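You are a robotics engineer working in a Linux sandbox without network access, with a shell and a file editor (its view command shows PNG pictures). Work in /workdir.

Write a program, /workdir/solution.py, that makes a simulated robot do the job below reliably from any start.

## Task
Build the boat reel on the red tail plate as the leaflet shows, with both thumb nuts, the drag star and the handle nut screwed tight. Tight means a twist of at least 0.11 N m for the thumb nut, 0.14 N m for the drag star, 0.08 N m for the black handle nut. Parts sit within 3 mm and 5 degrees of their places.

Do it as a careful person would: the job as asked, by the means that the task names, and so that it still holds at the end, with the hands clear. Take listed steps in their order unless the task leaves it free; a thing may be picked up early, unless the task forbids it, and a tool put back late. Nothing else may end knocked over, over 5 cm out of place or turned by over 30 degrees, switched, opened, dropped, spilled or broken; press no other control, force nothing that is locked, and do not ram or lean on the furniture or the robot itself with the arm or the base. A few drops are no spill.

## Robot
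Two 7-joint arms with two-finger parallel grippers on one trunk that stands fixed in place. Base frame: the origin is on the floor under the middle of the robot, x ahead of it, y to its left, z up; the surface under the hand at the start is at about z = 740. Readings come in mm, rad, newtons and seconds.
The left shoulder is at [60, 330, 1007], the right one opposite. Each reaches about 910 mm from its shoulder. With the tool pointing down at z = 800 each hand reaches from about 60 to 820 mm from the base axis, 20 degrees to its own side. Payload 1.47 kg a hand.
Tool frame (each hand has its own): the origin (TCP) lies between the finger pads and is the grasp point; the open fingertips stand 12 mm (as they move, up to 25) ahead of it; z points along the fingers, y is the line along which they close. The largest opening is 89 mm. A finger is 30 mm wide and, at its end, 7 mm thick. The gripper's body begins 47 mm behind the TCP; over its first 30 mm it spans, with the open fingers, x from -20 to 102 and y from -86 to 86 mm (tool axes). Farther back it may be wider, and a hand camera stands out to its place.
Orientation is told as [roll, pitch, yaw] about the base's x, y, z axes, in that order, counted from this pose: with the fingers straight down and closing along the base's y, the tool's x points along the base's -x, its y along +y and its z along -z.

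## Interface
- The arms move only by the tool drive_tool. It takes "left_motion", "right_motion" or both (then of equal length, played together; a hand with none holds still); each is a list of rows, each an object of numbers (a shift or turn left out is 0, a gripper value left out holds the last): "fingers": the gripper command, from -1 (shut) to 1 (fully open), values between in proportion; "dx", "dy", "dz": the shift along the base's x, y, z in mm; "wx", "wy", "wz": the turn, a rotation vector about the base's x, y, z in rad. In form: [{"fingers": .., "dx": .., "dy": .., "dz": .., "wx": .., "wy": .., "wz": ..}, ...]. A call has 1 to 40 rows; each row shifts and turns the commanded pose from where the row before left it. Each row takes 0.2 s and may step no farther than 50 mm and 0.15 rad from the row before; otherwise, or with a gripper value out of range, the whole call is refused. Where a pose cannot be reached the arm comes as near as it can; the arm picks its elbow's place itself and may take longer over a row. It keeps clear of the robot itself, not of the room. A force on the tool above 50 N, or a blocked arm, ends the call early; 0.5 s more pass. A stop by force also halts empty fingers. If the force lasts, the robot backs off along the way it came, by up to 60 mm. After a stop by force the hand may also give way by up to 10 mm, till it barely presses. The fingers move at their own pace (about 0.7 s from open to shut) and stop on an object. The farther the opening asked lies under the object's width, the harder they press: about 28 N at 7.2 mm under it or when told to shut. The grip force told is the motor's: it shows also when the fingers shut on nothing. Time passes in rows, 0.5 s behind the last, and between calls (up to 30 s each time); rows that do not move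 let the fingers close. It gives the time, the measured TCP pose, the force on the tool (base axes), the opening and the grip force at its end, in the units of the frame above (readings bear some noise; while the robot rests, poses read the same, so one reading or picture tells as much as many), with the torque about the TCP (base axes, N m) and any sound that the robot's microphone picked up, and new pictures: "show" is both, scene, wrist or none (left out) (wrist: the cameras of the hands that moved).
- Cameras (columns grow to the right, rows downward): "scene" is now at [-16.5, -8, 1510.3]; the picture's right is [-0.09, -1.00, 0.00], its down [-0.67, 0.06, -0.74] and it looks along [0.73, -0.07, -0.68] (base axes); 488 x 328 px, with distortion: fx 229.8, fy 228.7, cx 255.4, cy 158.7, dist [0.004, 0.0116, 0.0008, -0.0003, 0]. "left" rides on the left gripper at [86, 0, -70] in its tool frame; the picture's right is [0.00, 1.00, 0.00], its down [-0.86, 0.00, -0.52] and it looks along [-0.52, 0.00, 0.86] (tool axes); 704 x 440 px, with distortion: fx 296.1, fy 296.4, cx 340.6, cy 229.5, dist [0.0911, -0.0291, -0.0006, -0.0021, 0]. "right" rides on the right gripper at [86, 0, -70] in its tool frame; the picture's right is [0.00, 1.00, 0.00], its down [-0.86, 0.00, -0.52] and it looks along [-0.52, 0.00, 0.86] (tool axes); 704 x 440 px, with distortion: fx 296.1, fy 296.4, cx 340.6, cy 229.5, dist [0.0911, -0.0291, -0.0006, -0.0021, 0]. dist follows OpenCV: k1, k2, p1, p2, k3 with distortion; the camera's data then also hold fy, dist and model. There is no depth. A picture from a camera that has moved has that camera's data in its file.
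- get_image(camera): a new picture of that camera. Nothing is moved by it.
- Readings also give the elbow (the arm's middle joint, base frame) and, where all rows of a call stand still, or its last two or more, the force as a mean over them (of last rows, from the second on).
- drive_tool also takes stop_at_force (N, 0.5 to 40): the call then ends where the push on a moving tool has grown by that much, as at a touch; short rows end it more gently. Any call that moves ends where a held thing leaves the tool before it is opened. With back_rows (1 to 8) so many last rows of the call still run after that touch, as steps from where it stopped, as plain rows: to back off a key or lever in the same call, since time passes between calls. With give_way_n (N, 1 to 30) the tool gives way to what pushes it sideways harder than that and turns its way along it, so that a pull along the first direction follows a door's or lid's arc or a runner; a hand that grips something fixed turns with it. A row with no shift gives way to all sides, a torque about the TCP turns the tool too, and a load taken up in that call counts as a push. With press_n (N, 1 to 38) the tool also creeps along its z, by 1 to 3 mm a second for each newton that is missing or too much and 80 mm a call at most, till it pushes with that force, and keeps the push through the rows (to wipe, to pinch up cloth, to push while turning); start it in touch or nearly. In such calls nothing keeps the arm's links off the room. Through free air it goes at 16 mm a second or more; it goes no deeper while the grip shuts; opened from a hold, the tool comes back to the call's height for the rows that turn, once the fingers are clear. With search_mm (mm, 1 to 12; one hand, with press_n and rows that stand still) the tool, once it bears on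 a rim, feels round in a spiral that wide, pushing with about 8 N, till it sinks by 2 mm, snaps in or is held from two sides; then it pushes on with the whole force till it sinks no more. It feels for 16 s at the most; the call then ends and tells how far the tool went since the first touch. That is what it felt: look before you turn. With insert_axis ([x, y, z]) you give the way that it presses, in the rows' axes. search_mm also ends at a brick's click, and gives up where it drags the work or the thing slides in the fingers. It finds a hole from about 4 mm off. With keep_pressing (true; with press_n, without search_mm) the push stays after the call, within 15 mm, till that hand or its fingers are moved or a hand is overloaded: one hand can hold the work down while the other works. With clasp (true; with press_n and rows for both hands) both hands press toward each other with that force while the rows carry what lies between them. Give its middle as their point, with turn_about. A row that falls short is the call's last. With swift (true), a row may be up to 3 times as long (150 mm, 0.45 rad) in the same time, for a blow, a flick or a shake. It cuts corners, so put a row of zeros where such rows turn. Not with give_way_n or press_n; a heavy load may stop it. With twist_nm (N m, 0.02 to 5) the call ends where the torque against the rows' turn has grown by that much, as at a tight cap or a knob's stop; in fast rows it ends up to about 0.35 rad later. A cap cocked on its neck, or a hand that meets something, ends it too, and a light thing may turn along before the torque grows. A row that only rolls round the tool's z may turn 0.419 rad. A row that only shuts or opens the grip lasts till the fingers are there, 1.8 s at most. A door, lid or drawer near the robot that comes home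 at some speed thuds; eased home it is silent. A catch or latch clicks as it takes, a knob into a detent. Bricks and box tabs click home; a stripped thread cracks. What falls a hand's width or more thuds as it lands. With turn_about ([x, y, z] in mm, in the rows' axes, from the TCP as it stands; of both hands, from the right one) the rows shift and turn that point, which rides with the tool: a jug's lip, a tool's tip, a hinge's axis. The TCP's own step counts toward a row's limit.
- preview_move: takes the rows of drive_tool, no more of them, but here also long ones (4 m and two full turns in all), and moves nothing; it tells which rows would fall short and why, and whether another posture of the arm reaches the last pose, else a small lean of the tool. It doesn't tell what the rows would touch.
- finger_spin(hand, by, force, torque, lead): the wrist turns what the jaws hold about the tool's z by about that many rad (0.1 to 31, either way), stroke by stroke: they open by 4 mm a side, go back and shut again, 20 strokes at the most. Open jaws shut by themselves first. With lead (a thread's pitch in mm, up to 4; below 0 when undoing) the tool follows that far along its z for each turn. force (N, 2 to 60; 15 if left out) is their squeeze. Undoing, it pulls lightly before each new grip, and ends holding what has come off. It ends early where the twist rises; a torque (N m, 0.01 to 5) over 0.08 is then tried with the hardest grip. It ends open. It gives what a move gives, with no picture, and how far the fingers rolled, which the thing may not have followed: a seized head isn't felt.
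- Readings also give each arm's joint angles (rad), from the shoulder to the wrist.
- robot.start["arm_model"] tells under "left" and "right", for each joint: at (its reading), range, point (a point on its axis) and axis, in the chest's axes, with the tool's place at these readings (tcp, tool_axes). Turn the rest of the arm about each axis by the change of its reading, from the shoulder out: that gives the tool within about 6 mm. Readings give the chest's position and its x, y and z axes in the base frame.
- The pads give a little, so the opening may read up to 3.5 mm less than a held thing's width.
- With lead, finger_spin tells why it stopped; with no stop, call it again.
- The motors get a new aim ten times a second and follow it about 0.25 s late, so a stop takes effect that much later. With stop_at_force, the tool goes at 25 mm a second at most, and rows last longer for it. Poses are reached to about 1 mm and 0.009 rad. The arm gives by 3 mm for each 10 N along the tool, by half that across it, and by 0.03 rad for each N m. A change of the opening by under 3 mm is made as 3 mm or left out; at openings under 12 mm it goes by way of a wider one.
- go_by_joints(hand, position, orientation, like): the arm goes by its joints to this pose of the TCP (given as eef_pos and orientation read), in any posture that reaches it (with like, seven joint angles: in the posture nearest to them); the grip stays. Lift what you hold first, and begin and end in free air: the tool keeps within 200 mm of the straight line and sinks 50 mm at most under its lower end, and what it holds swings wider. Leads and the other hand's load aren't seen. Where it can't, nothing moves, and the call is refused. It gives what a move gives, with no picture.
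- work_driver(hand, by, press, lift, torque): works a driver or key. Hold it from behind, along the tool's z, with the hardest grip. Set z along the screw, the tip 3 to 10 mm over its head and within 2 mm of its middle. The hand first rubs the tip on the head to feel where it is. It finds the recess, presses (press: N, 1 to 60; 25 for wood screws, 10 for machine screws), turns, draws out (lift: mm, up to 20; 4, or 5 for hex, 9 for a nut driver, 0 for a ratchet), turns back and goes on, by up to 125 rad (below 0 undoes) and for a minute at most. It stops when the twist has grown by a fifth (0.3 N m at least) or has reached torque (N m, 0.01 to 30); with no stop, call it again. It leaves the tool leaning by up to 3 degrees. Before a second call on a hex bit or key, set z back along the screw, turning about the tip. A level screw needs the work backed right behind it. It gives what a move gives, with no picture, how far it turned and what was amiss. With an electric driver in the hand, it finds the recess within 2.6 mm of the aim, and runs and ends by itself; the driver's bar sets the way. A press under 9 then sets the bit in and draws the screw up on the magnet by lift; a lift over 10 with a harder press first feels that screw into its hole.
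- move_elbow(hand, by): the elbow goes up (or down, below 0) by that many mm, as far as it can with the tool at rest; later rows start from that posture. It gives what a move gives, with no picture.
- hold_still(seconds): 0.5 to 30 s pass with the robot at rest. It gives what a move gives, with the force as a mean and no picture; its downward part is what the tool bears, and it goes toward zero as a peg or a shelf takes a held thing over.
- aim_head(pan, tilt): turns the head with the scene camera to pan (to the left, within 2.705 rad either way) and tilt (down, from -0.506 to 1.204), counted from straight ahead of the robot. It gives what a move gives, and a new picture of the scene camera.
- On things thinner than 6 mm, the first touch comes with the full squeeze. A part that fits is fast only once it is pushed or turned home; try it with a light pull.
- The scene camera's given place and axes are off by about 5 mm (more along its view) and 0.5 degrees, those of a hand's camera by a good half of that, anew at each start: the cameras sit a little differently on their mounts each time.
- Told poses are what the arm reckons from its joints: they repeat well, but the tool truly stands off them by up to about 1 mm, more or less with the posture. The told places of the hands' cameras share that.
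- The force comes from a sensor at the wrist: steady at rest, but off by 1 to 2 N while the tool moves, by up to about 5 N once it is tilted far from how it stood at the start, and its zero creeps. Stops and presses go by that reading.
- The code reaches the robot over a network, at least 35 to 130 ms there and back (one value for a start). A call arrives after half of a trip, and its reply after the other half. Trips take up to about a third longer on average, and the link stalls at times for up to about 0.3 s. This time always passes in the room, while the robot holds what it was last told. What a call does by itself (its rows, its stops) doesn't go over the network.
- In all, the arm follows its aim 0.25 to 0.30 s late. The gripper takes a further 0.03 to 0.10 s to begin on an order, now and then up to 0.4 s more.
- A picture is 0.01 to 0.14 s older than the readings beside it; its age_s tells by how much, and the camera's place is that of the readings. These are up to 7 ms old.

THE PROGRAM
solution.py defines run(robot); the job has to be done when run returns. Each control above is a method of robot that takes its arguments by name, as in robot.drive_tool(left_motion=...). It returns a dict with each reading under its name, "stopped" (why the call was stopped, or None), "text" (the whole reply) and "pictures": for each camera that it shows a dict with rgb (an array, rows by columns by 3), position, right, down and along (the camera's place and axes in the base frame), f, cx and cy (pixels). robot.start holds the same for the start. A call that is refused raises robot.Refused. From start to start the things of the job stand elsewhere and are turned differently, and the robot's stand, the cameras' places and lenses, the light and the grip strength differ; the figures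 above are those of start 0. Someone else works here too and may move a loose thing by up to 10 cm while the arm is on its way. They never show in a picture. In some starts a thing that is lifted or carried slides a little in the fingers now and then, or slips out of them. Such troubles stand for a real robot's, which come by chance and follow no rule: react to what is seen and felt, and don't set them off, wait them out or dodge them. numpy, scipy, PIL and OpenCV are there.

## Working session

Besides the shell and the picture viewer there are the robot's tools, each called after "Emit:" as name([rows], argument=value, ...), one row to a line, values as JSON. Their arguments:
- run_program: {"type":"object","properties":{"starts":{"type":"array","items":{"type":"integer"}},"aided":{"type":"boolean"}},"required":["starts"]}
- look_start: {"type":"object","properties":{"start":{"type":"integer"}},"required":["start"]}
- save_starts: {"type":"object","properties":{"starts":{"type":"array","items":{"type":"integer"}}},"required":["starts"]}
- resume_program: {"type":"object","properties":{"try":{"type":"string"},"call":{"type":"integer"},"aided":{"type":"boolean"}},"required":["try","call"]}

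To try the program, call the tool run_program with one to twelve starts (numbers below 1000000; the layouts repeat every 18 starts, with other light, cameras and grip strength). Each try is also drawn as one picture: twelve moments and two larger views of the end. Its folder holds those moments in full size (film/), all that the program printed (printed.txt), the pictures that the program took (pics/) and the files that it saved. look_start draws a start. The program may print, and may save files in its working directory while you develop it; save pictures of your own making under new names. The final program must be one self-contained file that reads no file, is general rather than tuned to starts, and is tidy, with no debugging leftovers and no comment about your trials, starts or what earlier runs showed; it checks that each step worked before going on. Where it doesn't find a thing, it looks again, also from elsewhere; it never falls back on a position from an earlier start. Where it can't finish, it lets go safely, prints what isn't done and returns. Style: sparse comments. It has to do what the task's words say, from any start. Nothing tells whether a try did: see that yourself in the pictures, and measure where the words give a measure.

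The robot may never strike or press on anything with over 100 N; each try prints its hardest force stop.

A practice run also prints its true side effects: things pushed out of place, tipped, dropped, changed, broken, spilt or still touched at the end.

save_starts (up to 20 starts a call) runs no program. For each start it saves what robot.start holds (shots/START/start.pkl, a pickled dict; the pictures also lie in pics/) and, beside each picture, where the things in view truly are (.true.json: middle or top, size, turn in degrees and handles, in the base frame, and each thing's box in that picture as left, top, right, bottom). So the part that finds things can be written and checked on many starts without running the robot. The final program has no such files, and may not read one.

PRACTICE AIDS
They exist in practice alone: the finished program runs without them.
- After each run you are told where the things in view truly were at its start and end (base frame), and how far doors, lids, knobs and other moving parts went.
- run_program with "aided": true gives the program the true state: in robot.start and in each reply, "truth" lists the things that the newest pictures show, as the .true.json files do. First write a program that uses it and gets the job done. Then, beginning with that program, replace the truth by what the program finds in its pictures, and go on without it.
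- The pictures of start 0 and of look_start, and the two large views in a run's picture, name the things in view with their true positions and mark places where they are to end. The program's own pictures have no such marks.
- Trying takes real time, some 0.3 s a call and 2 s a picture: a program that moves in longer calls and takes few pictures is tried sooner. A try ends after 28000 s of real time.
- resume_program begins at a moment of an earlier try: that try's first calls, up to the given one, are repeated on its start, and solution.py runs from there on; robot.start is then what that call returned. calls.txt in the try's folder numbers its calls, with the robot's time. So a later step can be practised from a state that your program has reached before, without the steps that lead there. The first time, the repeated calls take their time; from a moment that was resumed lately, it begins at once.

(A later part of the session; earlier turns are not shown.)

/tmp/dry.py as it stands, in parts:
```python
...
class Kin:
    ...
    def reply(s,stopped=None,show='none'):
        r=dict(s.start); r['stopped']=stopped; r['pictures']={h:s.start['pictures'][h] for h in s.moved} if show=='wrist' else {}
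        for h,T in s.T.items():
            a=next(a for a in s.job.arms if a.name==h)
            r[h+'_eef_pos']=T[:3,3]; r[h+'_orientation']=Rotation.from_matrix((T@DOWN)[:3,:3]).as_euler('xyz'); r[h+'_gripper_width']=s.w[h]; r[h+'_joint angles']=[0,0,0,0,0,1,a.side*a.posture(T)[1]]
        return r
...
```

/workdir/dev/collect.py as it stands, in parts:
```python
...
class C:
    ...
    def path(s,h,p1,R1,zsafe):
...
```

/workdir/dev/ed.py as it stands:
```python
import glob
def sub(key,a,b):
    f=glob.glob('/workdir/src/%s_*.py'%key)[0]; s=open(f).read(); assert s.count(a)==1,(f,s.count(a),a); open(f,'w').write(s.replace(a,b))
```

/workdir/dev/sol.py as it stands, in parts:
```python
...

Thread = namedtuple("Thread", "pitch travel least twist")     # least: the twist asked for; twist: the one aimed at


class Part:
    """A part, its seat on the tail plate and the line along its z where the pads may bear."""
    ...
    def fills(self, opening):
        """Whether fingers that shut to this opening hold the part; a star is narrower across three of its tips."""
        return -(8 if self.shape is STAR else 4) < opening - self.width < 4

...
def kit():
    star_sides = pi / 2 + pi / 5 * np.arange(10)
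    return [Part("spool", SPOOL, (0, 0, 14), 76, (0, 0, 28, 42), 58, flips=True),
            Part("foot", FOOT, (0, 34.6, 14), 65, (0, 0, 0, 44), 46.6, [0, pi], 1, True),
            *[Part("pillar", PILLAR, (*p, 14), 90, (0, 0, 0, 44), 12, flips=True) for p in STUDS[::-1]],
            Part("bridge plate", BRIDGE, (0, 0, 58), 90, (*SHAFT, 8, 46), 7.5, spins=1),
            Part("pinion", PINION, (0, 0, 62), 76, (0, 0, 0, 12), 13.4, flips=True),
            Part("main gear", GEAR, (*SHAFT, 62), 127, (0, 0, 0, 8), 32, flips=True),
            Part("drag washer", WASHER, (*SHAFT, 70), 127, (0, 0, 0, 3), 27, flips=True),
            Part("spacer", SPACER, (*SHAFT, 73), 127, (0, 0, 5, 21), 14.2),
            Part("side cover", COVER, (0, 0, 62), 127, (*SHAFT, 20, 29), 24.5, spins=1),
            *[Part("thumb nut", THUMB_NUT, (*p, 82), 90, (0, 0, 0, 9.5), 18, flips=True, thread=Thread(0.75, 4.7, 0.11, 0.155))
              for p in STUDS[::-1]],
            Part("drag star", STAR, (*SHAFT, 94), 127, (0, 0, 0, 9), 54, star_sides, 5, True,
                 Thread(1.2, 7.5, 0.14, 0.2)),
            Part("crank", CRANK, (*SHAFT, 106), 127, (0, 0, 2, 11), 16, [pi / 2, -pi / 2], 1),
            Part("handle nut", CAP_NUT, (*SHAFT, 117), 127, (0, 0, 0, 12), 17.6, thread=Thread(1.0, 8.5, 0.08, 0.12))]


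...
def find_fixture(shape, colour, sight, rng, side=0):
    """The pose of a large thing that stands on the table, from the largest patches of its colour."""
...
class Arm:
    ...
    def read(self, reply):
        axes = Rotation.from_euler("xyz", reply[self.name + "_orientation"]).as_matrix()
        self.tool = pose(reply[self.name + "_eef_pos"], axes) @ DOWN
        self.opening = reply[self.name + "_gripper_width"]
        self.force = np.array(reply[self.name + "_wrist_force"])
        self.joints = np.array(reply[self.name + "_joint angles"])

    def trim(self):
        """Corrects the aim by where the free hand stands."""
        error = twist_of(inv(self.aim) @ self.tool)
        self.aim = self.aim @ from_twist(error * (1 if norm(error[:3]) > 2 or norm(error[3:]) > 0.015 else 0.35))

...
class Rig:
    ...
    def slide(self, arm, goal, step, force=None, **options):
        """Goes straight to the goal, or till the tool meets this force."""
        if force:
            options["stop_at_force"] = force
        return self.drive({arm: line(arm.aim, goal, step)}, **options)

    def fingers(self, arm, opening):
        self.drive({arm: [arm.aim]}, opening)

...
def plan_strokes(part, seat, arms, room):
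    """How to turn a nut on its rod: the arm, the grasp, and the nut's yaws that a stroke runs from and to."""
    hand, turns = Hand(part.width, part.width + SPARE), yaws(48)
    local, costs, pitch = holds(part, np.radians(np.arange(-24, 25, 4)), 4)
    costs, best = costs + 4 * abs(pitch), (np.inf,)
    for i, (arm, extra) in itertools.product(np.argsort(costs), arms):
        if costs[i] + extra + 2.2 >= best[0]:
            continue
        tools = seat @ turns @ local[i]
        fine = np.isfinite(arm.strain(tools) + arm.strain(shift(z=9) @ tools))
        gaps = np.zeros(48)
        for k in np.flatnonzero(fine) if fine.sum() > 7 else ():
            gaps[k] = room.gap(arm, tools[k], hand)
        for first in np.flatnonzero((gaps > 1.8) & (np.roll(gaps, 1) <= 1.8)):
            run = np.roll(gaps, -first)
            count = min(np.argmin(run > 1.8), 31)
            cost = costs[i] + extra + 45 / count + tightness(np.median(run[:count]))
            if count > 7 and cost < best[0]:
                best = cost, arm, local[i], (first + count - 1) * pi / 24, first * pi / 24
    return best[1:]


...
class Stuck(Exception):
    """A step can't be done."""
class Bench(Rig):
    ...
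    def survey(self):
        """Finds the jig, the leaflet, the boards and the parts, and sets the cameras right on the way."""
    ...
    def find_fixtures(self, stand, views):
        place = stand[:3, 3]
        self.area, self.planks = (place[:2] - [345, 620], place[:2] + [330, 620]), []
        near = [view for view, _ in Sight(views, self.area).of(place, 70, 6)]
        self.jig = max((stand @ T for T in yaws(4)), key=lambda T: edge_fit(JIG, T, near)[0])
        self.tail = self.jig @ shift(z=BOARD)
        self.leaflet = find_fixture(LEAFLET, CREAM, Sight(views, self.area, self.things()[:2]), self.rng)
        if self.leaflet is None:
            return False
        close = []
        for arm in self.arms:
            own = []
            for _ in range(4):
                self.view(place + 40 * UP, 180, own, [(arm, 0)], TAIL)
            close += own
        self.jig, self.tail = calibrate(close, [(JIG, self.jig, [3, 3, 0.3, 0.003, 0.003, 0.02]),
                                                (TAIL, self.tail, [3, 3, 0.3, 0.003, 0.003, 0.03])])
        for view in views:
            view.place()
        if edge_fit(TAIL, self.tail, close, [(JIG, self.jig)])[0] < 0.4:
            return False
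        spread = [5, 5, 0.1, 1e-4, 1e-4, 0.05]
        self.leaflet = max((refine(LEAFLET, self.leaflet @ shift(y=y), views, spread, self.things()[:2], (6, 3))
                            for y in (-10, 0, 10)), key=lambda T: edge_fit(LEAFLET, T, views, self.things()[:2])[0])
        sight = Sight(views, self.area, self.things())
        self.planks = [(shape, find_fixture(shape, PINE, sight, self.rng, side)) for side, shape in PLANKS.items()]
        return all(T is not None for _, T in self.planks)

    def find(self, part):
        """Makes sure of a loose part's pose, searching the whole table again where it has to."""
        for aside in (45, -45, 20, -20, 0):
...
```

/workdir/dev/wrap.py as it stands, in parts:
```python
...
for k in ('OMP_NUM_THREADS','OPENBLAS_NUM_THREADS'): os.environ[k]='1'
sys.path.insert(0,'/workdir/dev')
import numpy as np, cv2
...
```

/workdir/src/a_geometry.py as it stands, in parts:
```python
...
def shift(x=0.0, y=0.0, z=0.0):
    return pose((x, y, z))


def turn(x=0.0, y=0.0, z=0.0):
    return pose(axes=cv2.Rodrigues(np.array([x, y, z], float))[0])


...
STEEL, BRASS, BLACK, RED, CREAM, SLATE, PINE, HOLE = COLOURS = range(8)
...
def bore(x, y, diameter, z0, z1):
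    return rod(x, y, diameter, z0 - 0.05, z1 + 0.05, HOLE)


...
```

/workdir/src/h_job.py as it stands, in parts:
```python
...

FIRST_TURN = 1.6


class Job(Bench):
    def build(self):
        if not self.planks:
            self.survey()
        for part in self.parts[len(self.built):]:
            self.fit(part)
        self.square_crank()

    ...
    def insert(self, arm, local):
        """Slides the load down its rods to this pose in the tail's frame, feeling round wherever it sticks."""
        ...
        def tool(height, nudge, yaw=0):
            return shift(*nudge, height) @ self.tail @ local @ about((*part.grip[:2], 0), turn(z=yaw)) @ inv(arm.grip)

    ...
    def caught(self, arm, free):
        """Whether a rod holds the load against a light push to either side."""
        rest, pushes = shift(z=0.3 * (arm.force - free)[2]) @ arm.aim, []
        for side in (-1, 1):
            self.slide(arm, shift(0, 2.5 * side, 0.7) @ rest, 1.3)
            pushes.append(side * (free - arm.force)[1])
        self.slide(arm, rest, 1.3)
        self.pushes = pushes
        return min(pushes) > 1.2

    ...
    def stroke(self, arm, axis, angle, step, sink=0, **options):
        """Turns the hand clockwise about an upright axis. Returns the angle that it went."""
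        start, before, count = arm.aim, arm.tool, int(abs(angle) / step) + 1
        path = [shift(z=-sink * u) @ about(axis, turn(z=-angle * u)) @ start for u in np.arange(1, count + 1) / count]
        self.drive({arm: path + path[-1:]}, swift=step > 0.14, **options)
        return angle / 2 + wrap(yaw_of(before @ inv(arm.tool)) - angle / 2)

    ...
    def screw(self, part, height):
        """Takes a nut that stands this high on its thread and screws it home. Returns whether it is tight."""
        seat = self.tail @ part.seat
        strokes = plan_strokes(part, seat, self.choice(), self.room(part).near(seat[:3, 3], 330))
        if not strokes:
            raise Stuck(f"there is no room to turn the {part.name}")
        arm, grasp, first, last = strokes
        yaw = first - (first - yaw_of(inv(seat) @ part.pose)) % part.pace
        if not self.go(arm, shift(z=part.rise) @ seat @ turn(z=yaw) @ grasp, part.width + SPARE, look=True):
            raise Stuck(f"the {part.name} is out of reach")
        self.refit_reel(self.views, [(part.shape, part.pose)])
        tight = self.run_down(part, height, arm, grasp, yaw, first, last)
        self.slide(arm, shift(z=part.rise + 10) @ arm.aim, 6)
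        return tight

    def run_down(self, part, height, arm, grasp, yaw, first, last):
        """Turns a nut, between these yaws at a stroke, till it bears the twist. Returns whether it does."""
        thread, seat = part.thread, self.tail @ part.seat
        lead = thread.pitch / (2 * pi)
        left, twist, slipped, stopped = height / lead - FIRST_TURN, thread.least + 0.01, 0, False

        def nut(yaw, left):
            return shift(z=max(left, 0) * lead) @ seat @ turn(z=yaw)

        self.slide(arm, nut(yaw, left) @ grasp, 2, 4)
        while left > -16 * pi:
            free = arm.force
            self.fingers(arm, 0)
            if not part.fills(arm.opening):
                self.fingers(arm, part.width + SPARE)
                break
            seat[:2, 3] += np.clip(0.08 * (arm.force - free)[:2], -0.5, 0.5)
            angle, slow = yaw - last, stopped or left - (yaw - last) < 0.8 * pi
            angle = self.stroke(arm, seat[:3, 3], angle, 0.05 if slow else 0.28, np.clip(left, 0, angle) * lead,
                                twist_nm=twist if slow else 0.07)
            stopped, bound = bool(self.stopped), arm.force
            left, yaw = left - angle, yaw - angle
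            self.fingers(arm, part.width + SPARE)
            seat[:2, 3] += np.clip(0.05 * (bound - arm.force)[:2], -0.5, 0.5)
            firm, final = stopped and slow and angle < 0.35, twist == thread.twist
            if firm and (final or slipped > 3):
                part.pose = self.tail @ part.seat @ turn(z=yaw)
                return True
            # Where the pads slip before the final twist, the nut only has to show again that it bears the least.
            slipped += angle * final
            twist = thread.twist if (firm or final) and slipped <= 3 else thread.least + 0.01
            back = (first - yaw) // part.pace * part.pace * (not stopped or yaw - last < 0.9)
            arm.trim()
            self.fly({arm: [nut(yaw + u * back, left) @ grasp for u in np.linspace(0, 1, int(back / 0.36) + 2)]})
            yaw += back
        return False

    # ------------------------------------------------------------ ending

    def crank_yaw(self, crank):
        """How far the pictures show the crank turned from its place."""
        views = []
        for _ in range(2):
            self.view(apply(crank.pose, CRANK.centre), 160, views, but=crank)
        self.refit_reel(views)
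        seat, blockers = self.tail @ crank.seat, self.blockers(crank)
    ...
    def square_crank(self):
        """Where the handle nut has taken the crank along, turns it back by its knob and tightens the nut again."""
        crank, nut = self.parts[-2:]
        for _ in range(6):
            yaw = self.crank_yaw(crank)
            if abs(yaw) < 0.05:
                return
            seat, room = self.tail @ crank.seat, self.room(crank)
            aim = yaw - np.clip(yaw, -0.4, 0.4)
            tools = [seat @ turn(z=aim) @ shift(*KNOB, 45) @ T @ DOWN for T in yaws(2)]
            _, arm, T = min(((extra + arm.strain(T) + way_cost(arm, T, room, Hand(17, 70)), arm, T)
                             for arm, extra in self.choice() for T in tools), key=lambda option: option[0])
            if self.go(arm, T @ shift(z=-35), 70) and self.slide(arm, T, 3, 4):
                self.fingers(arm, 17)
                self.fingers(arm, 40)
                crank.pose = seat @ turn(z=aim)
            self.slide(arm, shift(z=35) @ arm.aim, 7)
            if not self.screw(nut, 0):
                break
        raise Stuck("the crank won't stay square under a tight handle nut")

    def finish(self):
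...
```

```bash
cd /workdir
cat > /tmp/e1.py <<'EOF'
import sys; sys.path.insert(0,'/workdir/dev')
from ed import sub
sub('e','''        self.joints = np.array(reply[self.name + "_joint angles"])
''','''        self.torque = np.array(reply[self.name + "_wrist_torque"])
        self.joints = np.array(reply[self.name + "_joint angles"])

    def twist(self, axis):
        """The torque on the tool about the upright line through this point."""
        return self.torque[2] + np.cross(self.tool[:3, 3] - axis, self.force)[2] / 1000
''')
sub('b','''Thread = namedtuple("Thread", "pitch travel least twist")     # least: the twist asked for; twist: the one aimed at
''','''# least: the twist asked for; twist: the one aimed at; clear: how far the fingertips stay over the nut's underside
Thread = namedtuple("Thread", "pitch travel least twist clear")
''')
sub('b','''            *[Part("thumb nut", THUMB_NUT, (*p, 82), 90, (0, 0, 0, 9.5), 18, flips=True, thread=Thread(0.75, 4.7, 0.11, 0.155))
              for p in STUDS[::-1]],''','''            *[Part("thumb nut", THUMB_NUT, (*p, 82), 90, (0, 0, 0, 9.5), 18, flips=True,
                   thread=Thread(0.75, 4.7, 0.11, 0.18, -9)) for p in STUDS[::-1]],''')
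sub('b','Thread(1.2, 7.5, 0.14, 0.2))','Thread(1.2, 7.5, 0.14, 0.21, -9))')
sub('b','Thread(1.0, 8.5, 0.08, 0.12))','Thread(1.0, 8.5, 0.08, 0.16, 6))')
sub('f','''    costs, best = costs + 4 * abs(pitch), (np.inf,)
''','''    lowest = (hand.corners @ local[:, 2, :3].T + local[:, 2, 3]).min(0)
    costs, best = costs + 4 * abs(pitch) + np.where(lowest > part.thread.clear - 0.1, 0, np.inf), (np.inf,)
''')
s=open('/workdir/src/h_job.py').read()
a=s.index('    def run_down('); b=s.index('    # ------------------------------------------------------------ ending')
s=s[:a]+'''    def run_down(self, part, height, arm, grasp, yaw, first, last):
        """Turns a nut, between these yaws at a stroke, till it is tight. Returns the greatest twist that it bore."""
        thread, seat = part.thread, self.tail @ part.seat
        lead = thread.pitch / (2 * pi)
        left, seated, tries, borne = height / lead - FIRST_TURN, False, 0, 0

        def nut(yaw, left):
            return shift(z=max(left, 0) * lead) @ seat @ turn(z=yaw)

        self.slide(arm, nut(yaw, left) @ grasp, 2, 4)
        while left > -16 * pi and tries < 6:
            free, idle = arm.force, arm.twist(seat[:3, 3])
            self.fingers(arm, 0)
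            if not part.fills(arm.opening):
                self.fingers(arm, part.width + SPARE)
                break
            seat[:2, 3] += np.clip(0.08 * (arm.force - free)[:2], -0.5, 0.5)
            if seated:
                angle, borne = self.tighten(arm, seat[:3, 3], yaw - last, thread.twist, idle)
                seated = borne > BEARING
                tries += seated
            else:
                angle = self.stroke(arm, seat[:3, 3], yaw - last, 0.05 if left - (yaw - last) < 0.5 * pi else 0.28,
                                    np.clip(left, 0, yaw - last) * lead, twist_nm=0.08)
                seated = bool(self.stopped) or arm.twist(seat[:3, 3]) - idle > BEARING
            left, yaw, bound = left - angle, yaw - angle, arm.force
            self.fingers(arm, part.width + SPARE)
            if borne > thread.least + 0.03 * (tries < 3):
                break
            seat[:2, 3] += np.clip(0.05 * (bound - arm.force)[:2], -0.5, 0.5)
            back = (first - yaw) // part.pace * part.pace * (not seated or yaw - last < 1.9)
            arm.trim()
            self.fly({arm: [nut(yaw + u * back, left) @ grasp for u in np.linspace(0, 1, int(back / 0.36) + 2)]})
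            yaw += back
        part.pose = self.tail @ part.seat @ turn(z=yaw)
        return borne

    def tighten(self, arm, axis, most, twist, idle):
        """Turns a nut on in short steps, till it bears this twist or the pads have slipped round it.

        A stop by twist would spring back and ease the nut. Returns the angle and the greatest twist.
        """
        angle = borne = slipped = 0
        while angle < most - 0.08 and borne < twist and slipped < 1.5 and (angle < 0.5 or borne > BEARING):
            angle += max(self.stroke(arm, axis, 0.08, 0.05), 0.02)
            borne = max(borne, arm.twist(axis) - idle)
            slipped += 0.08 * (borne > BEARING)
        return angle, borne

'''+s[b:]
open('/workdir/src/h_job.py','w').write(s)
sub('h','''FIRST_TURN = 1.6
''','''FIRST_TURN = 1.6    # rad that a nut is turned to start it
BEARING = 0.055     # a twist that a running nut doesn't put up
''')
sub('h','''        if not self.planks:
            self.survey()
        for part in self.parts[len(self.built):]:
''','''        self.survey()
        for part in self.parts:
''')
sub('h','''        self.pushes = pushes
''','')
sub('h','''        tight = self.run_down(part, height, arm, grasp, yaw, first, last)
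        self.slide(arm, shift(z=part.rise + 10) @ arm.aim, 6)
        return tight
''','''        borne = self.run_down(part, height, arm, grasp, yaw, first, last)
        self.slide(arm, shift(z=part.rise + 10) @ arm.aim, 6)
        print(f"The {part.name} bears {borne:.2f} N m.")
        return borne > part.thread.least
''')
sub('h','''        """Where the handle nut has taken the crank along, turns it back by its knob and tightens the nut again."""
        crank, nut = self.parts[-2:]
        for _ in range(6):
''','''        """Where the crank has swung aside, nudges it back by its knob."""
        crank = self.parts[-2]
        for _ in range(12):
''')
sub('h','''            if not self.screw(nut, 0):
                break
        raise Stuck("the crank won't stay square under a tight handle nut")
''','''        raise Stuck("the crank won't point the way that the leaflet shows")
''')
sub('g','''        self.planks = [(shape, find_fixture(shape, PINE, sight, self.rng, side)) for side, shape in PLANKS.items()]
        return all(T is not None for _, T in self.planks)
''','''        planks = [(shape, find_fixture(shape, PINE, sight, self.rng, side)) for side, shape in PLANKS.items()]
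        if all(T is not None for _, T in planks):
            self.planks = planks
        return bool(self.planks)
''')
EOF
python3 /tmp/e1.py; cat src/a_geometry.py
```

```text
"""Builds the boat reel on its tail plate with two arms, guided by the hand cameras and by touch."""
import copy
import itertools
from collections import namedtuple
from functools import cached_property, partial

import cv2
import numpy as np
from numpy import pi
from numpy.linalg import inv, norm
from scipy.spatial.transform import Rotation

TABLE = 740.0
BOARD = 12.0
UP = np.array([0.0, 0.0, 1.0])


# ---------------------------------------------------------------- poses

def pose(place=(0, 0, 0), axes=np.eye(3)):
    T = np.eye(4)
    T[:3, :3], T[:3, 3] = axes, place
    return T


def shift(x=0.0, y=0.0, z=0.0):
    return pose((x, y, z))


def turn(x=0.0, y=0.0, z=0.0):
    return pose(axes=cv2.Rodrigues(np.array([x, y, z], float))[0])


def apply(T, points):
    return np.asarray(points) @ T[:3, :3].T + T[:3, 3]


def turn_of(T):
    return Rotation.from_matrix(T[:3, :3]).as_rotvec()


def twist_of(T):
    return np.r_[T[:3, 3], turn_of(T)]


def from_twist(twist):
    return shift(*twist[:3]) @ turn(*twist[3:])


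def about(point, T):
    return shift(*point) @ T @ shift(*-np.asarray(point))


def yaw_of(T):
    return np.arctan2(T[1, 0], T[0, 0])


def tilt_of(T):
    return np.arccos(np.clip(T[2, 2], -1, 1))


def wrap(angle):
    return (angle + pi) % (2 * pi) - pi


def ramp(x, zero, one):
    return np.clip((x - zero) / (one - zero), 0, 1)


def unit(v):
    return v / np.maximum(norm(v, axis=-1, keepdims=True), 1e-9)


# ---------------------------------------------------------------- shapes

STEEL, BRASS, BLACK, RED, CREAM, SLATE, PINE, HOLE = COLOURS = range(8)
DIRECTIONS = np.array([[np.sqrt(1 - z * z) * np.cos(2.4 * i), np.sqrt(1 - z * z) * np.sin(2.4 * i), z]
                       for i, z in enumerate(np.linspace(-0.99, 0.99, 120))])


class Prism:
    """A convex outline (anticlockwise) drawn out from z0 to z1."""

    def __init__(self, outline, z0, z1, colour, T=np.eye(4)):
        a = np.array(outline, float)
        b = np.roll(a, -1, 0)
        n = len(a)
        along = np.c_[unit(b - a), np.zeros(n)]
        out = np.cross(along, UP)
        heights = np.linspace(z0, z1, int((z1 - z0) / 2) + 3)[1:-1]
        edges, skin = [], []
        for i in range(n):
            length = norm(b[i] - a[i])
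            count = max(1, round(length / 2))
            for u in (np.arange(count) + 0.5) / count:
                x, y = a[i] + u * (b[i] - a[i])
                edges += [[(x, y, z0), along[i], out[i], -UP], [(x, y, z1), along[i], out[i], UP]]
                skin += [[x, y, z, *out[i], length / count * (z1 - z0) / len(heights)] for z in heights]
            edges += [[(*a[i], z), UP, out[i - 1], out[i]] for z in heights]
        step = np.clip(np.ptp(a, axis=0).min() / 6, 1, 3)
        grid = np.mgrid[a[:, 0].min() + step / 2:a[:, 0].max():step, a[:, 1].min() + step / 2:a[:, 1].max():step]
        grid = grid.reshape(2, -1).T
        limits = (out[:, :2] * a).sum(1)
        for x, y in grid[(grid @ out[:, :2].T < limits).all(1)]:
            skin += [[x, y, z0, 0, 0, -1, step ** 2], [x, y, z1, 0, 0, 1, step ** 2]]
        R = T[:3, :3]
        skin = np.array(skin)
        self.colour = colour
        self.corners = apply(T, np.r_[np.c_[a, np.full(n, z0)], np.c_[a, np.full(n, z1)]])
        self.normals = np.r_[out, [UP, -UP]] @ R.T
        self.limits = np.r_[limits, z1, -z0] + self.normals @ T[:3, 3]
        self.edges = np.array(edges) @ R.T
        self.edges[:, 0] += T[:3, 3]
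        self.skin = np.c_[apply(T, skin[:, :3]), skin[:, 3:6] @ R.T, skin[:, 6]]

    def holds(self, points):
        return (points @ self.normals.T < self.limits).all(1)


def rod(x, y, diameter, z0, z1, colour):
    n = 2 * int(7 + diameter / 4)
    angles = np.arange(n) * 2 * pi / n
    radius = diameter / (1 + np.cos(pi / n))
    return Prism(np.c_[x + radius * np.cos(angles), y + radius * np.sin(angles)], z0, z1, colour)


def bore(x, y, diameter, z0, z1):
    return rod(x, y, diameter, z0 - 0.05, z1 + 0.05, HOLE)


def block(x0, x1, y0, y1, z0, z1, colour):
    return Prism([(x0, y0), (x1, y0), (x1, y1), (x0, y1)], z0, z1, colour)


class Shape:
    """A union of prisms, with samples of its edges (point, direction, two face normals) and of its skin."""

    def __init__(self, *prisms):
        self.prisms = prisms
        self.normals = np.concatenate([p.normals for p in prisms]).astype(np.float32)
        self.limits = np.concatenate([p.limits for p in prisms]).astype(np.float32)
        self.firsts = np.cumsum([0] + [len(p.limits) for p in prisms[:-1]])
        self.colours = np.array([p.colour for p in prisms])
        self.corners = np.concatenate([p.corners for p in prisms if p.colour != HOLE])
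        self.centre = (self.corners.min(0) + self.corners.max(0)) / 2
        self.radius = norm(self.corners - self.centre, axis=1).max()
        edges, skin, owners = [], [], []
        for i, p in enumerate(prisms):
            e, s = p.edges, p.skin
            across = 0.2 * (e[:, 2] - e[:, 3])
            for q in prisms:
                if q is not p:
                    buried = q.holds(e[:, 0] + 0.02 * (e[:, 2] + e[:, 3]))
                    if q.colour == p.colour:
                        buried |= q.holds(e[:, 0] + across) | q.holds(e[:, 0] - across)
                    e, across = e[~buried], across[~buried]
                    s = s[~q.holds(s[:, :3] + (0.02 if prisms.index(q) > i else -0.02) * s[:, 3:6])]
            edges.append(e)
            owners.append(np.full(len(e), i))
            skin.append(np.c_[s, np.full(len(s), p.colour)])
        mix = np.random.default_rng(0).permutation
        order = mix(sum(map(len, edges)))
        self.edges, self.owners = np.concatenate(edges)[order], np.concatenate(owners)[order]
        self.skin = mix(np.concatenate(skin))
        self.mouths = []
        for p in prisms:
            low, high = p.corners.min(0), p.corners.max(0)
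            for z, side in [(low[2], -1), (high[2], 1)] * (p.colour == HOLE):
                middle = np.r_[(low + high)[:2] / 2, z]
                if not any(q.holds(middle[None])[0] for q in prisms if q is not p):
                    self.mouths.append((middle, (high - low)[0] / 2, side))

    @cached_property
    def cloud(self):
        """Points all over the shape, to keep clear of."""
        points = np.r_[self.edges[:, 0], self.skin[:, :3]]
        cells = np.round(points / (10 if self.radius > 200 else 2))
        return points[np.unique(cells, axis=0, return_index=True)[1]]

    @cached_property
    def patches(self):
        """An even spread of skin samples, and the area that each shows toward each of DIRECTIONS."""
        skin = self.skin[(self.skin[:, 7] != HOLE) | (abs(self.skin[:, 5]) > 0.5)]
        keys = np.c_[skin[:, :3], 0.3 * self.radius * skin[:, 3:6], 99 * (skin[:, 7] == HOLE)]
        gap, owner, chosen = np.full(len(skin), np.inf), np.zeros(len(skin), int), []
        for k in range(220):
            distance = norm(keys - keys[gap.argmax()], axis=1)
            owner[distance < gap], gap = k, np.minimum(gap, distance)
        for k in np.unique(owner):
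            group = np.flatnonzero(owner == k)
            chosen.append(group[norm(keys[group] - keys[group].mean(0), axis=1).argmin()])
        area = np.bincount(owner, skin[:, 6] * np.where(skin[:, 7] == HOLE, 3, 1))[owner[chosen]]
        seen = [self.cast(np.eye(4), eye, skin[chosen, :3] - eye)[0] > 0.999 for eye in 1000 * DIRECTIONS]
        return skin[chosen].astype(np.float32), (np.array(seen) * area).astype(np.float32)

    def cast(self, T, eye, rays):
        """Where each ray (as a share of its length) first meets the shape, and the colour there."""
        depth, colour = np.full(len(rays), np.inf), np.full(len(rays), -1)
        eye, rays = apply(inv(T), eye), rays @ T[:3, :3]
        near = norm(np.cross(unit(rays), self.centre - eye), axis=1) < self.radius
        if near.any():
            rate = self.normals @ rays[near].T.astype(np.float32) + np.float32(1e-9)
            t = (self.limits - self.normals @ eye.astype(np.float32))[:, None] / rate
            enter = np.maximum.reduceat(np.where(rate < 0, t, -np.inf), self.firsts)
            leave = np.minimum.reduceat(np.where(rate > 0, t, np.inf), self.firsts)
            enter[(enter > leave) | (enter < 0)] = np.inf
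            depth[near], colour[near] = enter.min(0), self.colours[enter.argmin(0)]
        return depth, np.where(np.isinf(depth), -1, colour)
```

```bash
cd /workdir; cat src/c_vision.py src/d_finding.py
```

```text
# ---------------------------------------------------------------- seeing

def tip_of(opening):
    """How far the fingertips stand ahead of the TCP."""
    return np.interp(opening, [0, 13, 21.4, 34.3, 43.9, 56.1, 66.7, 77.9, 88.8],
                     [24.3, 25, 25, 24.5, 23.6, 21.8, 19.4, 16.2, 12.3])


FINGER = Shape(block(-15, 15, 0, 7, -40, 0, BLACK), block(-11, 11, 7, 13.5, -42, -6, BLACK),
               block(-19, 19, 2, 24, -56, -36, BLACK), block(-19, 19, 10, 50, -80, -46, BLACK))


def fingers_at(tool, opening):
    return [(FINGER, tool @ turn(z=a) @ shift(0, opening / 2, tip_of(opening))) for a in (0, pi)]


class Camera:
    """A hand camera: straightens its pictures and keeps the correction to its told place."""

    def __init__(self, picture):
        self.size = picture["rgb"].shape[1::-1]
        self.told_focal = np.array([picture["f"], picture["fy"]])
        self.middle = np.array([picture["cx"], picture["cy"]])
        K = np.array([[picture["f"], 0, picture["cx"]], [0, picture["fy"], picture["cy"]], [0, 0, 1]])
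        self.maps = cv2.initUndistortRectifyMap(K, np.array(picture["dist"]), None, K, self.size, cv2.CV_32FC1)
        self.valid = cv2.erode(cv2.remap(np.ones(self.size[::-1], np.uint8), *self.maps, cv2.INTER_NEAREST),
                               np.ones((7, 7)), borderValue=0) > 0
        self.fix, self.white = np.zeros(7), np.zeros(3)

    def balance(self, views):
        """Sets the white point by the bare wood of the table's near side."""
        spots = np.mgrid[350:500:10, -500:500:10, TABLE:TABLE + 1].reshape(3, -1).T
        wood = [sample(v.rgb, v.project(spots[v.shows(spots)])[:, None])[:, 0] for v in views]
        tones = np.log(np.concatenate(wood) + 6.0)
        light = tones.mean(1, keepdims=True)
        self.white = np.median(tones - light, axis=0) + np.median(light) - [0.24, 0, -0.245]


class View:
    def __init__(self, camera, picture, tool, opening):
        self.camera, self.tool, self.fingers = camera, tool, fingers_at(tool, opening)
        straight = cv2.remap(picture["rgb"], *camera.maps, cv2.INTER_CUBIC, borderMode=cv2.BORDER_REPLICATE)
        self.rgb = cv2.GaussianBlur(straight, None, 0.6)
        self.told = pose(picture["position"], np.array([picture["right"], picture["down"], picture["along"]]).T)
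        self.place()

    def place(self):
        self.pose = self.told @ from_twist(self.camera.fix[:6])
        self.eye = self.pose[:3, 3]
        self.focal = self.camera.told_focal * (1 + self.camera.fix[6])

    def project(self, points):
        c = (points - self.eye) @ self.pose[:3, :3]
        return c[..., :2] / np.maximum(c[..., 2:], 1) * self.focal + self.camera.middle

    def rays(self, pixels):
        return np.c_[(pixels - self.camera.middle) / self.focal, np.ones(len(pixels))] @ self.pose[:3, :3].T

    def shows(self, points, blockers=()):
        u, v = np.clip(self.project(points), 0, np.array(self.camera.size) - 1).astype(int).T
        seen = self.camera.valid[v, u]
        for shape, T in [*self.fingers, *blockers]:
            rays = points[seen] - self.eye
            seen[seen] = shape.cast(T, self.eye, rays)[0] > 1 - 0.7 / norm(rays, axis=1)
        return seen

    @cached_property
    def colours(self):
        """How well each pixel matches each colour, from -100 to 100."""
        r, g, b = cv2.split(np.log(self.rgb + np.float32(6)) - self.camera.white.astype(np.float32))
        red, blue, light = r - g, b - g, (r + g + b) / 3
        warmth, hue = (red - blue) / 2, (red + blue) / 2
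        tint = np.hypot(warmth, 1.5 * hue)
        dip = cv2.morphologyEx(light, cv2.MORPH_BLACKHAT, np.ones((9, 9)))
        match = {STEEL: ramp(tint, 0.15, 0.08) * ramp(light, -0.7, -0.3),
                 BRASS: ramp(blue, -0.45, -0.62),
                 BLACK: ramp(tint + 0.05 * np.maximum(light, -0.7), 0.15, 0.1) * ramp(light, 0.25, -0.05),
                 RED: ramp(hue, 0.04, 0.1),
                 CREAM: ramp(warmth, 0.19, 0.13) * ramp(abs(hue), 0.09, 0.05) * ramp(light, -0.5, -0.1),
                 SLATE: ramp(warmth, 0.03, -0.03) * ramp(light, 0.6, 0.3),
                 PINE: ramp(hue, -0.015, -0.05) * ramp(blue, -0.62, -0.45),
                 HOLE: 0.5 + 0.5 * np.maximum(ramp(light, -1.2, -1.8), ramp(dip, 0.3, 0.8))}
        return np.dstack([(200 * match[c] - 100).astype(np.int8) for c in COLOURS])

    def cover(self, things, margin=2):
        """The pixels taken up by these things."""
        mask = np.zeros(self.rgb.shape[:2], np.uint8)
        for shape, T in things:
            for prism in shape.prisms:
                outline = np.clip(self.project(apply(T, prism.corners)), -20000, 20000)
                cv2.fillConvexPoly(mask, cv2.convexHull(np.rint(outline).astype(np.int32)), 1)
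        return cv2.dilate(mask, np.ones((2 * margin + 1,) * 2)) > 0


def sample(image, pixels):
    return cv2.remap(image, pixels.astype(np.float32), None, cv2.INTER_LINEAR, borderMode=cv2.BORDER_REPLICATE)


class Trace:
    """The visible edges of a shape in one view, with the picture's contrast along a short line across each."""

    def __init__(self, view, shape, T, blockers, reach):
        eye = apply(inv(T), view.eye)
        point, along, n1, n2 = shape.edges.transpose(1, 0, 2)
        sight = unit(eye - point)
        f1, f2 = (n1 * sight).sum(1), (n2 * sight).sum(1)
        outline = (f1 > 0) != (f2 > 0)
        chosen = np.flatnonzero(outline | (f1 > 0.1) & (f2 > 0.1) & ((n1 * n2).sum(1) < 0.5))
        chosen = chosen[:500]
        points = apply(T, point[chosen])
        pixels = view.project(points)
        step = view.project(points + 0.1 * along[chosen] @ T[:3, :3].T) - pixels
        normals = unit(step[:, ::-1] * [1, -1])
        self.count = len(chosen)
        seen = view.shows(points, [(shape, T), *blockers])
        if seen.any():
            depth = (points[seen] - view.eye) @ view.pose[:3, 2]
            beside = [view.eye + view.rays(pixels[seen] + s * normals[seen]) * depth[:, None] for s in (-3, 3)]
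            seen[seen] = view.shows(beside[0], blockers) & view.shows(beside[1], blockers)
        self.view, self.index = view, chosen[seen]
        self.points, self.pixels, self.normals = points[seen], pixels[seen], normals[seen]
        self.span = np.minimum(norm(step[seen], axis=1) * 20 / 3, 1)
        self.offsets = np.arange(-reach, reach + 0.1, 0.5)
        self.contrast = np.zeros((0, len(self.offsets)))
        if seen.any():
            lines = self.pixels[:, None] + np.arange(-reach - 0.5, reach + 0.6, 0.5)[:, None] * self.normals[:, None]
            side = self.normals[:, None, ::-1] * [1, -1]
            tones = np.log(sum(sample(view.rgb, lines + s * side) / 3 for s in (-1, 0, 1)) + 25)
            change = tones[:, 2:] - tones[:, :-2]
            grey = change.mean(2, keepdims=True)
            self.contrast = np.sqrt(grey[..., 0] ** 2 + 4 * ((change - grey) ** 2).sum(2))

    def slopes(self, frame):
        """How far each edge moves in the picture per twist of the shape in this frame."""
        view = self.view
        c = (self.points - view.eye) @ view.pose[:3, :3]
        g = self.normals * view.focal / c[:, 2:]
        g = np.c_[g, -(g * c[:, :2]).sum(1) / c[:, 2]] @ view.pose[:3, :3].T @ frame[:3, :3]
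        return np.c_[g, np.cross(apply(inv(frame), self.points), g)]

    def pull(self, moved, blur):
        """Where the nearby contrast draws each edge, and how much that is to be trusted."""
        power = self.contrast ** 2
        peak = np.zeros_like(power)
        peak[:, 1:-1] = power[:, 1:-1] * (power[:, 1:-1] >= np.maximum(power[:, 2:], power[:, :-2]))
        bend = np.zeros_like(power)
        bend[:, 1:-1] = (power[:, 2:] - power[:, :-2]) / (2 * power[:, 1:-1] - power[:, 2:] - power[:, :-2] + 1e-9) / 4
        at = self.offsets + np.clip(bend, -0.25, 0.25)
        weight = peak / (peak + 0.012) * np.exp(-0.5 * ((at - moved[:, None]) / blur) ** 2)
        total = weight.sum(1)
        return (weight * at).sum(1) / (total + 1e-9), total / (total + 0.3) * self.span


def refine(shape, T, views, spread, blockers=(), reaches=(6, 3, 3), frame=None, riders=()):
    """Moves a shape and its riders onto their edges; spread is the uncertainty along and about the frame's axes."""
    if frame is None:
        frame = shift(*apply(T, shape.centre))
    local, prior = inv(frame) @ T, np.diag(1 / np.square(spread))
    for reach in reaches:
        group = [(s, frame @ local @ inv(T) @ P) for s, P in [(shape, T), *riders]]
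        traces = [Trace(view, *thing, [*blockers, *group[:i], *group[i + 1:]], reach + 2)
                  for view in views for i, thing in enumerate(group)]
        traces = [trace for trace in traces if len(trace.index)]
        if not traces:
            break
        slopes = [t.slopes(frame) for t in traces]
        J = np.concatenate(slopes)
        so_far, step = twist_of(local @ inv(T) @ frame), np.zeros(6)
        for blur in np.linspace(reach / 2, max(reach / 4, 0.9), 5):
            target, weight = np.concatenate([t.pull(s @ step, blur) for t, s in zip(traces, slopes)], axis=1)
            weight *= 0.5
            step = np.linalg.solve(J.T @ (J * weight[:, None]) + prior, J.T @ (weight * target) - prior @ so_far)
        local = from_twist(step) @ local
    return frame @ local


def calibrate(views, things):
    """Finds each camera's true seat from views of the same things, given as (shape, pose, spread)."""
    cameras = list(dict.fromkeys(v.camera for v in views))
    spread = np.r_[np.tile([3, 3, 3, 0.008, 0.008, 0.008, 0.01], len(cameras)), np.ravel([t[2] for t in things])]
    state = np.r_[np.ravel([c.fix for c in cameras]), np.zeros(6 * len(things))]
    first, prior = 7 * len(cameras), np.diag(spread ** -2.0)
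    for reach in (14, 10, 7, 5, 3, 3, 0):
        poses = [T @ from_twist(x) for (_, T, _), x in zip(things, state[first:].reshape(-1, 6))]
        for camera, fix in zip(cameras, state[:first].reshape(-1, 7)):
            camera.fix = fix.copy()
        for view in views:
            view.place()
        if not reach:
            return poses
        placed = [(t[0], T) for t, T in zip(things, poses)]
        traces, slopes = [], []
        for view, (i, (shape, T)) in itertools.product(views, enumerate(placed)):
            trace = Trace(view, shape, T, placed[:i] + placed[i + 1:], reach + 2)
            J, k = np.zeros((len(trace.index), len(state))), 7 * cameras.index(view.camera)
            J[:, k:k + 6] = -trace.slopes(view.pose)
            J[:, k + 6] = ((trace.pixels - view.camera.middle) * trace.normals).sum(1)
            J[:, first + 6 * i:first + 6 * i + 6] = trace.slopes(T)
            traces.append(trace)
            slopes.append(J)
        J, step = np.concatenate(slopes), np.zeros(len(state))
        for blur in np.linspace(reach / 2, max(reach / 4, 1.2), 6):
            target, weight = np.concatenate([t.pull(s @ step, blur) for t, s in zip(traces, slopes)], axis=1)
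            weight *= 0.1
            step = np.linalg.solve(J.T @ (J * weight[:, None]) + prior, J.T @ (weight * target) - prior @ state)
        state += step

# ---------------------------------------------------------------- finding

class Sight:
    """Views of a place, less the pixels that lie off the working area or that known things account for."""

    def __init__(self, views, area, things=()):
        self.views, self.area, self.things, self.free = list(views), area, [], []
        for view in views:
            rays = view.rays(np.mgrid[:view.camera.size[1]:4, :view.camera.size[0]:4].reshape(2, -1)[::-1].T + 1.5)
            ground = view.eye + rays * ((TABLE - view.eye[2]) / np.minimum(rays[:, 2:], -1e-3))
            inside = ((ground[:, :2] > area[0]) & (ground[:, :2] < area[1])).all(1)
            inside = cv2.resize(inside.reshape(-1, view.camera.size[0] // 4).astype(np.uint8), view.camera.size) > 0
            self.free.append(view.camera.valid & inside & ~view.cover(view.fingers, 4))
        self.explain(*things)

    def explain(self, *things):
        self.things += things
        self.free = [free & ~view.cover(things) for view, free in zip(self.views, self.free)]

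    def of(self, point, radius, count=4):
        """The few views that show this place best, as (view, free pixels)."""
        ring = point + radius * DIRECTIONS
        ranked = []
        for view, free in zip(self.views, self.free):
            u, v = np.clip(view.project(ring), 0, np.array(view.camera.size) - 1).astype(int).T
            if free[v, u].mean() > 0.25:
                ranked.append((free[v, u].mean() / norm(view.eye - point), view, free))
        return [r[1:] for r in sorted(ranked, key=lambda r: -r[0])[:count]]

    def blobs(self, colour):
        """Unexplained patches of a colour, as (area in mm2, view, pixels), the largest first."""
        found = []
        for view, free in zip(self.views, self.free):
            mask = ((view.colours[..., colour] > 40) & free).astype(np.uint8)
            mask = cv2.morphologyEx(mask, cv2.MORPH_OPEN, np.ones((2, 2)))
            _, labels, stats, middles = cv2.connectedComponentsWithStats(mask)
            for k in np.flatnonzero(stats[1:, 4] > 30) + 1:
                depth = (TABLE + 20 - view.eye[2]) / view.rays(middles[k:k + 1])[0, 2]
                pixels = np.argwhere(labels == k)[::1 + stats[k, 4] // 400, ::-1]
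                found.append((stats[k, 4] * (depth / view.focal[0]) ** 2, view, pixels))
        return sorted(found, key=lambda blob: -blob[0])


def guesses(view, pixels, count, rng):
    """Places in space behind some of these pixels."""
    middle = pixels.mean(0)
    picked = middle + (pixels[rng.integers(len(pixels), size=count)] - middle) * rng.uniform(0, 1, (count, 1))
    rays = view.rays(picked + rng.normal(size=(count, 2)) * 2)
    return view.eye + rays * ((TABLE + rng.uniform(4, 45, (count, 1)) - view.eye[2]) / rays[:, 2:])


def attitudes(count, lean, rng):
    """Random attitudes that lean by no more than this angle."""
    angles = rng.uniform(-pi, pi, (count, 3))
    angles[:, 1] = np.arccos(rng.uniform(np.cos(lean), 1, count))
    return Rotation.from_euler("zyz", angles).as_matrix()


def colour_fit(shape, axes, places, shown):
    """For many poses: the area whose colour fits less that which doesn't, and the whole area that is judged."""
    patches, areas = shape.patches
    points = np.c_[patches[:, :3] - shape.centre, np.ones(len(patches))].astype(np.float32).T
    normals, colour = patches[:, 3:6].T, patches[:, 7].astype(np.int32)
    rising = axes[:, 2].astype(np.float32) @ normals
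    score, whole = np.zeros(len(axes)), np.zeros(len(axes))
    for view, free in shown:
        width, height = view.camera.size
        lens = np.array([[view.focal[0], 0, view.camera.middle[0] + 0.5],
                         [0, view.focal[1], view.camera.middle[1] + 0.5], [0, 0, 1]]) @ view.pose[:3, :3].T
        offsets = places - view.eye
        matrices = (lens @ np.concatenate([axes, offsets[..., None]], axis=2)).astype(np.float32)
        u, v, w = matrices.transpose(1, 0, 2) @ points
        w = np.maximum(w, 1)
        pixel = np.clip(v / w, 0, height - 1).astype(np.int32) * width + np.clip(u / w, 0, width - 1).astype(np.int32)
        toward = -unit(offsets).astype(np.float32)
        local = np.einsum("nij,ni->nj", axes, toward).astype(np.float32)
        facing = local @ normals
        weight = np.maximum(facing, 0) * areas[(local @ DIRECTIONS.T).argmax(1)] * free.take(pixel)
        # Steel shows its own colour only where it mirrors the room rather than the table.
        weight *= np.where(colour == STEEL, ramp(2 * facing * rising - toward[:, 2:], -0.2, 0.2), np.float32(1))
        score += (weight * view.colours.take(pixel * len(COLOURS) + colour)).sum(1) / 100
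        whole += weight @ (colour != HOLE)
    return score, whole


def hole_fit(shape, axes, places, views):
    """For many poses: how much darker than their rims those holes look that face a camera."""
    ring = np.array([[np.cos(a), np.sin(a), 0] for a in np.arange(8) * pi / 4])
    score = np.zeros(len(axes))
    for (middle, radius, side), view in itertools.product(shape.mouths, views):
        spots = np.r_[0.4 * radius * ring, (radius + 2) * ring] + middle - shape.centre
        spots = spots @ axes.transpose(0, 2, 1) + places[:, None]
        light = np.log(sample(view.rgb, view.project(spots)).mean(2) + 6)
        depth = np.sort(light[:, 8:], axis=1)[:, 1] - light[:, :8].mean(1)
        facing = side * (axes[:, :, 2] * unit(view.eye - places)).sum(1)
        score += ramp(facing, 0.15, 0.4) * (np.clip(depth, 0, 0.8) - 0.2) * view.shows(spots[:, 0])
    return score


def edge_fit(shape, T, views, blockers=()):
    """The share of a shape's visible edges that the pictures bear out, and how many were looked at."""
    hits, count = 0.0, 0.0
    for view in views:
        trace = Trace(view, shape, T, blockers, 3)
        hits += trace.pull(np.zeros(len(trace.index)), 0.9)[1].sum()
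        count += 0.77 * trace.span.sum()
    return hits / (count + 3), count


def search(shape, shown, places, lean, rng, chains=14):
    """The poses that fit the colours best, grown from guesses at the shape's middle; the best first."""
    corners = (shape.corners - shape.centre)[::1 + len(shape.corners) // 100]
    freedom, brood = (np.ones(3), 40) if lean else (UP, 24)

    def judge(axes, places):
        lowest = (axes[:, 2] @ corners.T).min(1)
        places[:, 2] = np.clip(places[:, 2], TABLE - 1 - lowest, TABLE + 21 - lowest)
        return colour_fit(shape, axes, places, shown)[0]

    axes, places = attitudes(len(places), lean, rng), places.copy()
    scores = judge(axes, places)
    best = np.argsort(-scores)[:chains]
    for stride in (0.3, 0.25, 0.2, 0.15, 0.11, 0.08, 0.06, 0.04, 0.03):
        jolt = rng.normal(size=(2, brood * len(best), 3)) * rng.uniform(0, stride, (2, brood * len(best), 1))
        jolt[:, ::brood] = 0
        axes = Rotation.from_rotvec(1.5 * jolt[0] * freedom).as_matrix() @ np.repeat(axes[best], brood, 0)
        places = np.repeat(places[best], brood, 0) + jolt[1] * (shape.radius + 10)
        scores = judge(axes, places)
        best = scores.reshape(-1, brood).argmax(1) + brood * np.arange(len(best))
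        best = best[np.argsort(-scores[best])[:max(chains // 2, len(best) - 1)]]
    return [pose(places[i], axes[i]) @ shift(*-shape.centre) for i in best if scores[i] > 0]


def level(shape, T, height=None):
    """The same pose stood upright, with its foot at this height."""
    T = about(apply(T, shape.centre), turn(*unit(np.cross(T[:3, 2], UP)) * tilt_of(T))) @ T
    return T if height is None else shift(z=height - T[2, 3]) @ T


def find_fixture(shape, colour, sight, rng, side=0):
    """The pose of a large thing that stands on the table, from the largest patches of its colour."""
    places = [guesses(view, pixels, 500, rng) for area, view, pixels in sight.blobs(colour) if area > 1500]
    places = [p for p in places if side * (p[:, 1].mean() - np.mean(sight.area, 0)[1]) >= 0][:3]
    if not places:
        return None
    places = np.concatenate(places) + rng.normal(size=(500 * len(places), 3)) * shape.radius / 5
    shown = sight.of(np.median(places, 0), shape.radius / 2, 8)
    for T in search(shape, shown, places, 0, rng)[:1]:
        T = refine(shape, level(shape, T, TABLE), [view for view, _ in shown], [20, 20, 0.1, 1e-4, 1e-4, 0.2],
                   sight.things, (14, 8, 4, 3))
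        return T if abs(yaw_of(T)) < pi / 2 else T @ turn(z=pi)


class Match:
    """A pose of a part, drawn onto the edges in the views, with how well it accounts for them."""

    def __init__(self, part, T, shown, blockers, reaches=(5, 3)):
        shape, views = part.shape, [view for view, _ in shown]
        lean, spin = 1e-4 if tilt_of(T) < 0.01 else 0.1, 0.1 if part.spins else 1e-4
        T = refine(shape, T, views, [2, 2, 2, lean, lean, max(lean, spin)], blockers, reaches)
        if part.flips and T[2, 2] < 0:
            T = T @ part.flip
        self.upright = tilt_of(T) < 0.095
        for height in (TABLE, TABLE + BOARD):
            if self.upright and abs(level(shape, T)[2, 3] - height) < 4:
                T = refine(shape, level(shape, T, height), views, [2, 2, 0.01, 1e-4, 1e-4, spin], blockers, (3, 3))
        self.part, self.pose, self.middle = part, T, apply(T, shape.centre)
        score, whole = colour_fit(shape, T[None, :3, :3], self.middle[None], shown)
        self.score, self.fill = score[0] / len(views), score[0] / (whole[0] + 5)
        self.holes = hole_fit(shape, T[None, :3, :3], self.middle[None], views)[0]
        self.edges, self.seen = edge_fit(shape, T, views, blockers)
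        self.merit = max(self.score, 1) ** 0.5 * self.edges * (1.2 if self.upright else 1)
        if part.blind:
            self.merit *= np.exp(np.clip(self.holes, -1, 1) / 2)
        self.sound = self.fill > 0.3 and self.edges > 0.45


def matches(part, shown, places, blockers, rng, each=1):
    """The best few upright, leaning and other poses of a part at these places."""
    found, shape, views = [], part.shape, [view for view, _ in shown]
    for lean, share in ((0, 0.3), (0.8, 0.4), (pi, 1)):
        kept = []
        for T in search(shape, shown, places[:int(share * len(places))], lean, rng):
            if len(kept) < each and not any(part.alike(T, other) for other in kept):
                kept.append(T)
        for T in kept:
            match = Match(part, T, shown, blockers)
            if part.spins == 1 and norm(shape.centre[:2]) < 1:
                turns = Rotation.from_rotvec(np.arange(0, 2 * pi, 0.025)[:, None] * UP).as_matrix()
                match = Match(part, by_holes(shape, match.pose[:3, :3] @ turns, match.middle, views, rng), shown, blockers)
            found.append(match)
    if part.blind and found:
        middle = max(found, key=lambda m: m.merit).middle
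        found.append(Match(part, by_holes(shape, attitudes(4000, pi, rng), middle, views, rng), shown, blockers, (2,)))
    return sorted(found, key=lambda m: -m.merit)


def by_holes(shape, axes, middle, views, rng):
    """Of these attitudes about a known middle, the one that puts the holes on dark spots."""
    places = middle + rng.normal(size=(len(axes), 3)) * 0.3
    best = hole_fit(shape, axes, places, views).argmax()
    return pose(places[best], axes[best]) @ shift(*-shape.centre)


def identify(parts, sight, rng):
    """Gives these parts their poses, accounting for the largest patches of colour first."""
    blobs = [(*blob, colour) for colour in (RED, BRASS, STEEL, BLACK) for blob in sight.blobs(colour)]
    tried = []
    for _, view, pixels, colour in sorted(blobs, key=lambda blob: -blob[0]):
        free = sight.free[sight.views.index(view)][pixels[:, 1], pixels[:, 0]]
        kinds = {p.name: p for p in parts if p.pose is None and colour in p.shape.colours}
        if free.mean() < 0.4 or free.sum() < 30 or not kinds:
            continue
        places = guesses(view, pixels[free], 2000, rng)
        middle = np.median(places, 0)
        shown = sight.of(middle, 20)
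        if sum(norm(middle - other) < 20 for other in tried) >= 3 or len(shown) < 2:
            continue
        tried.append(middle)
        found = [m for part in kinds.values() for m in matches(part, shown, places, sight.things, rng)]
        best = max((m for m in found if m.sound), key=lambda m: m.merit, default=None)
        if best:
            best.part.pose = best.pose
            sight.explain((best.part.shape, best.pose))
```

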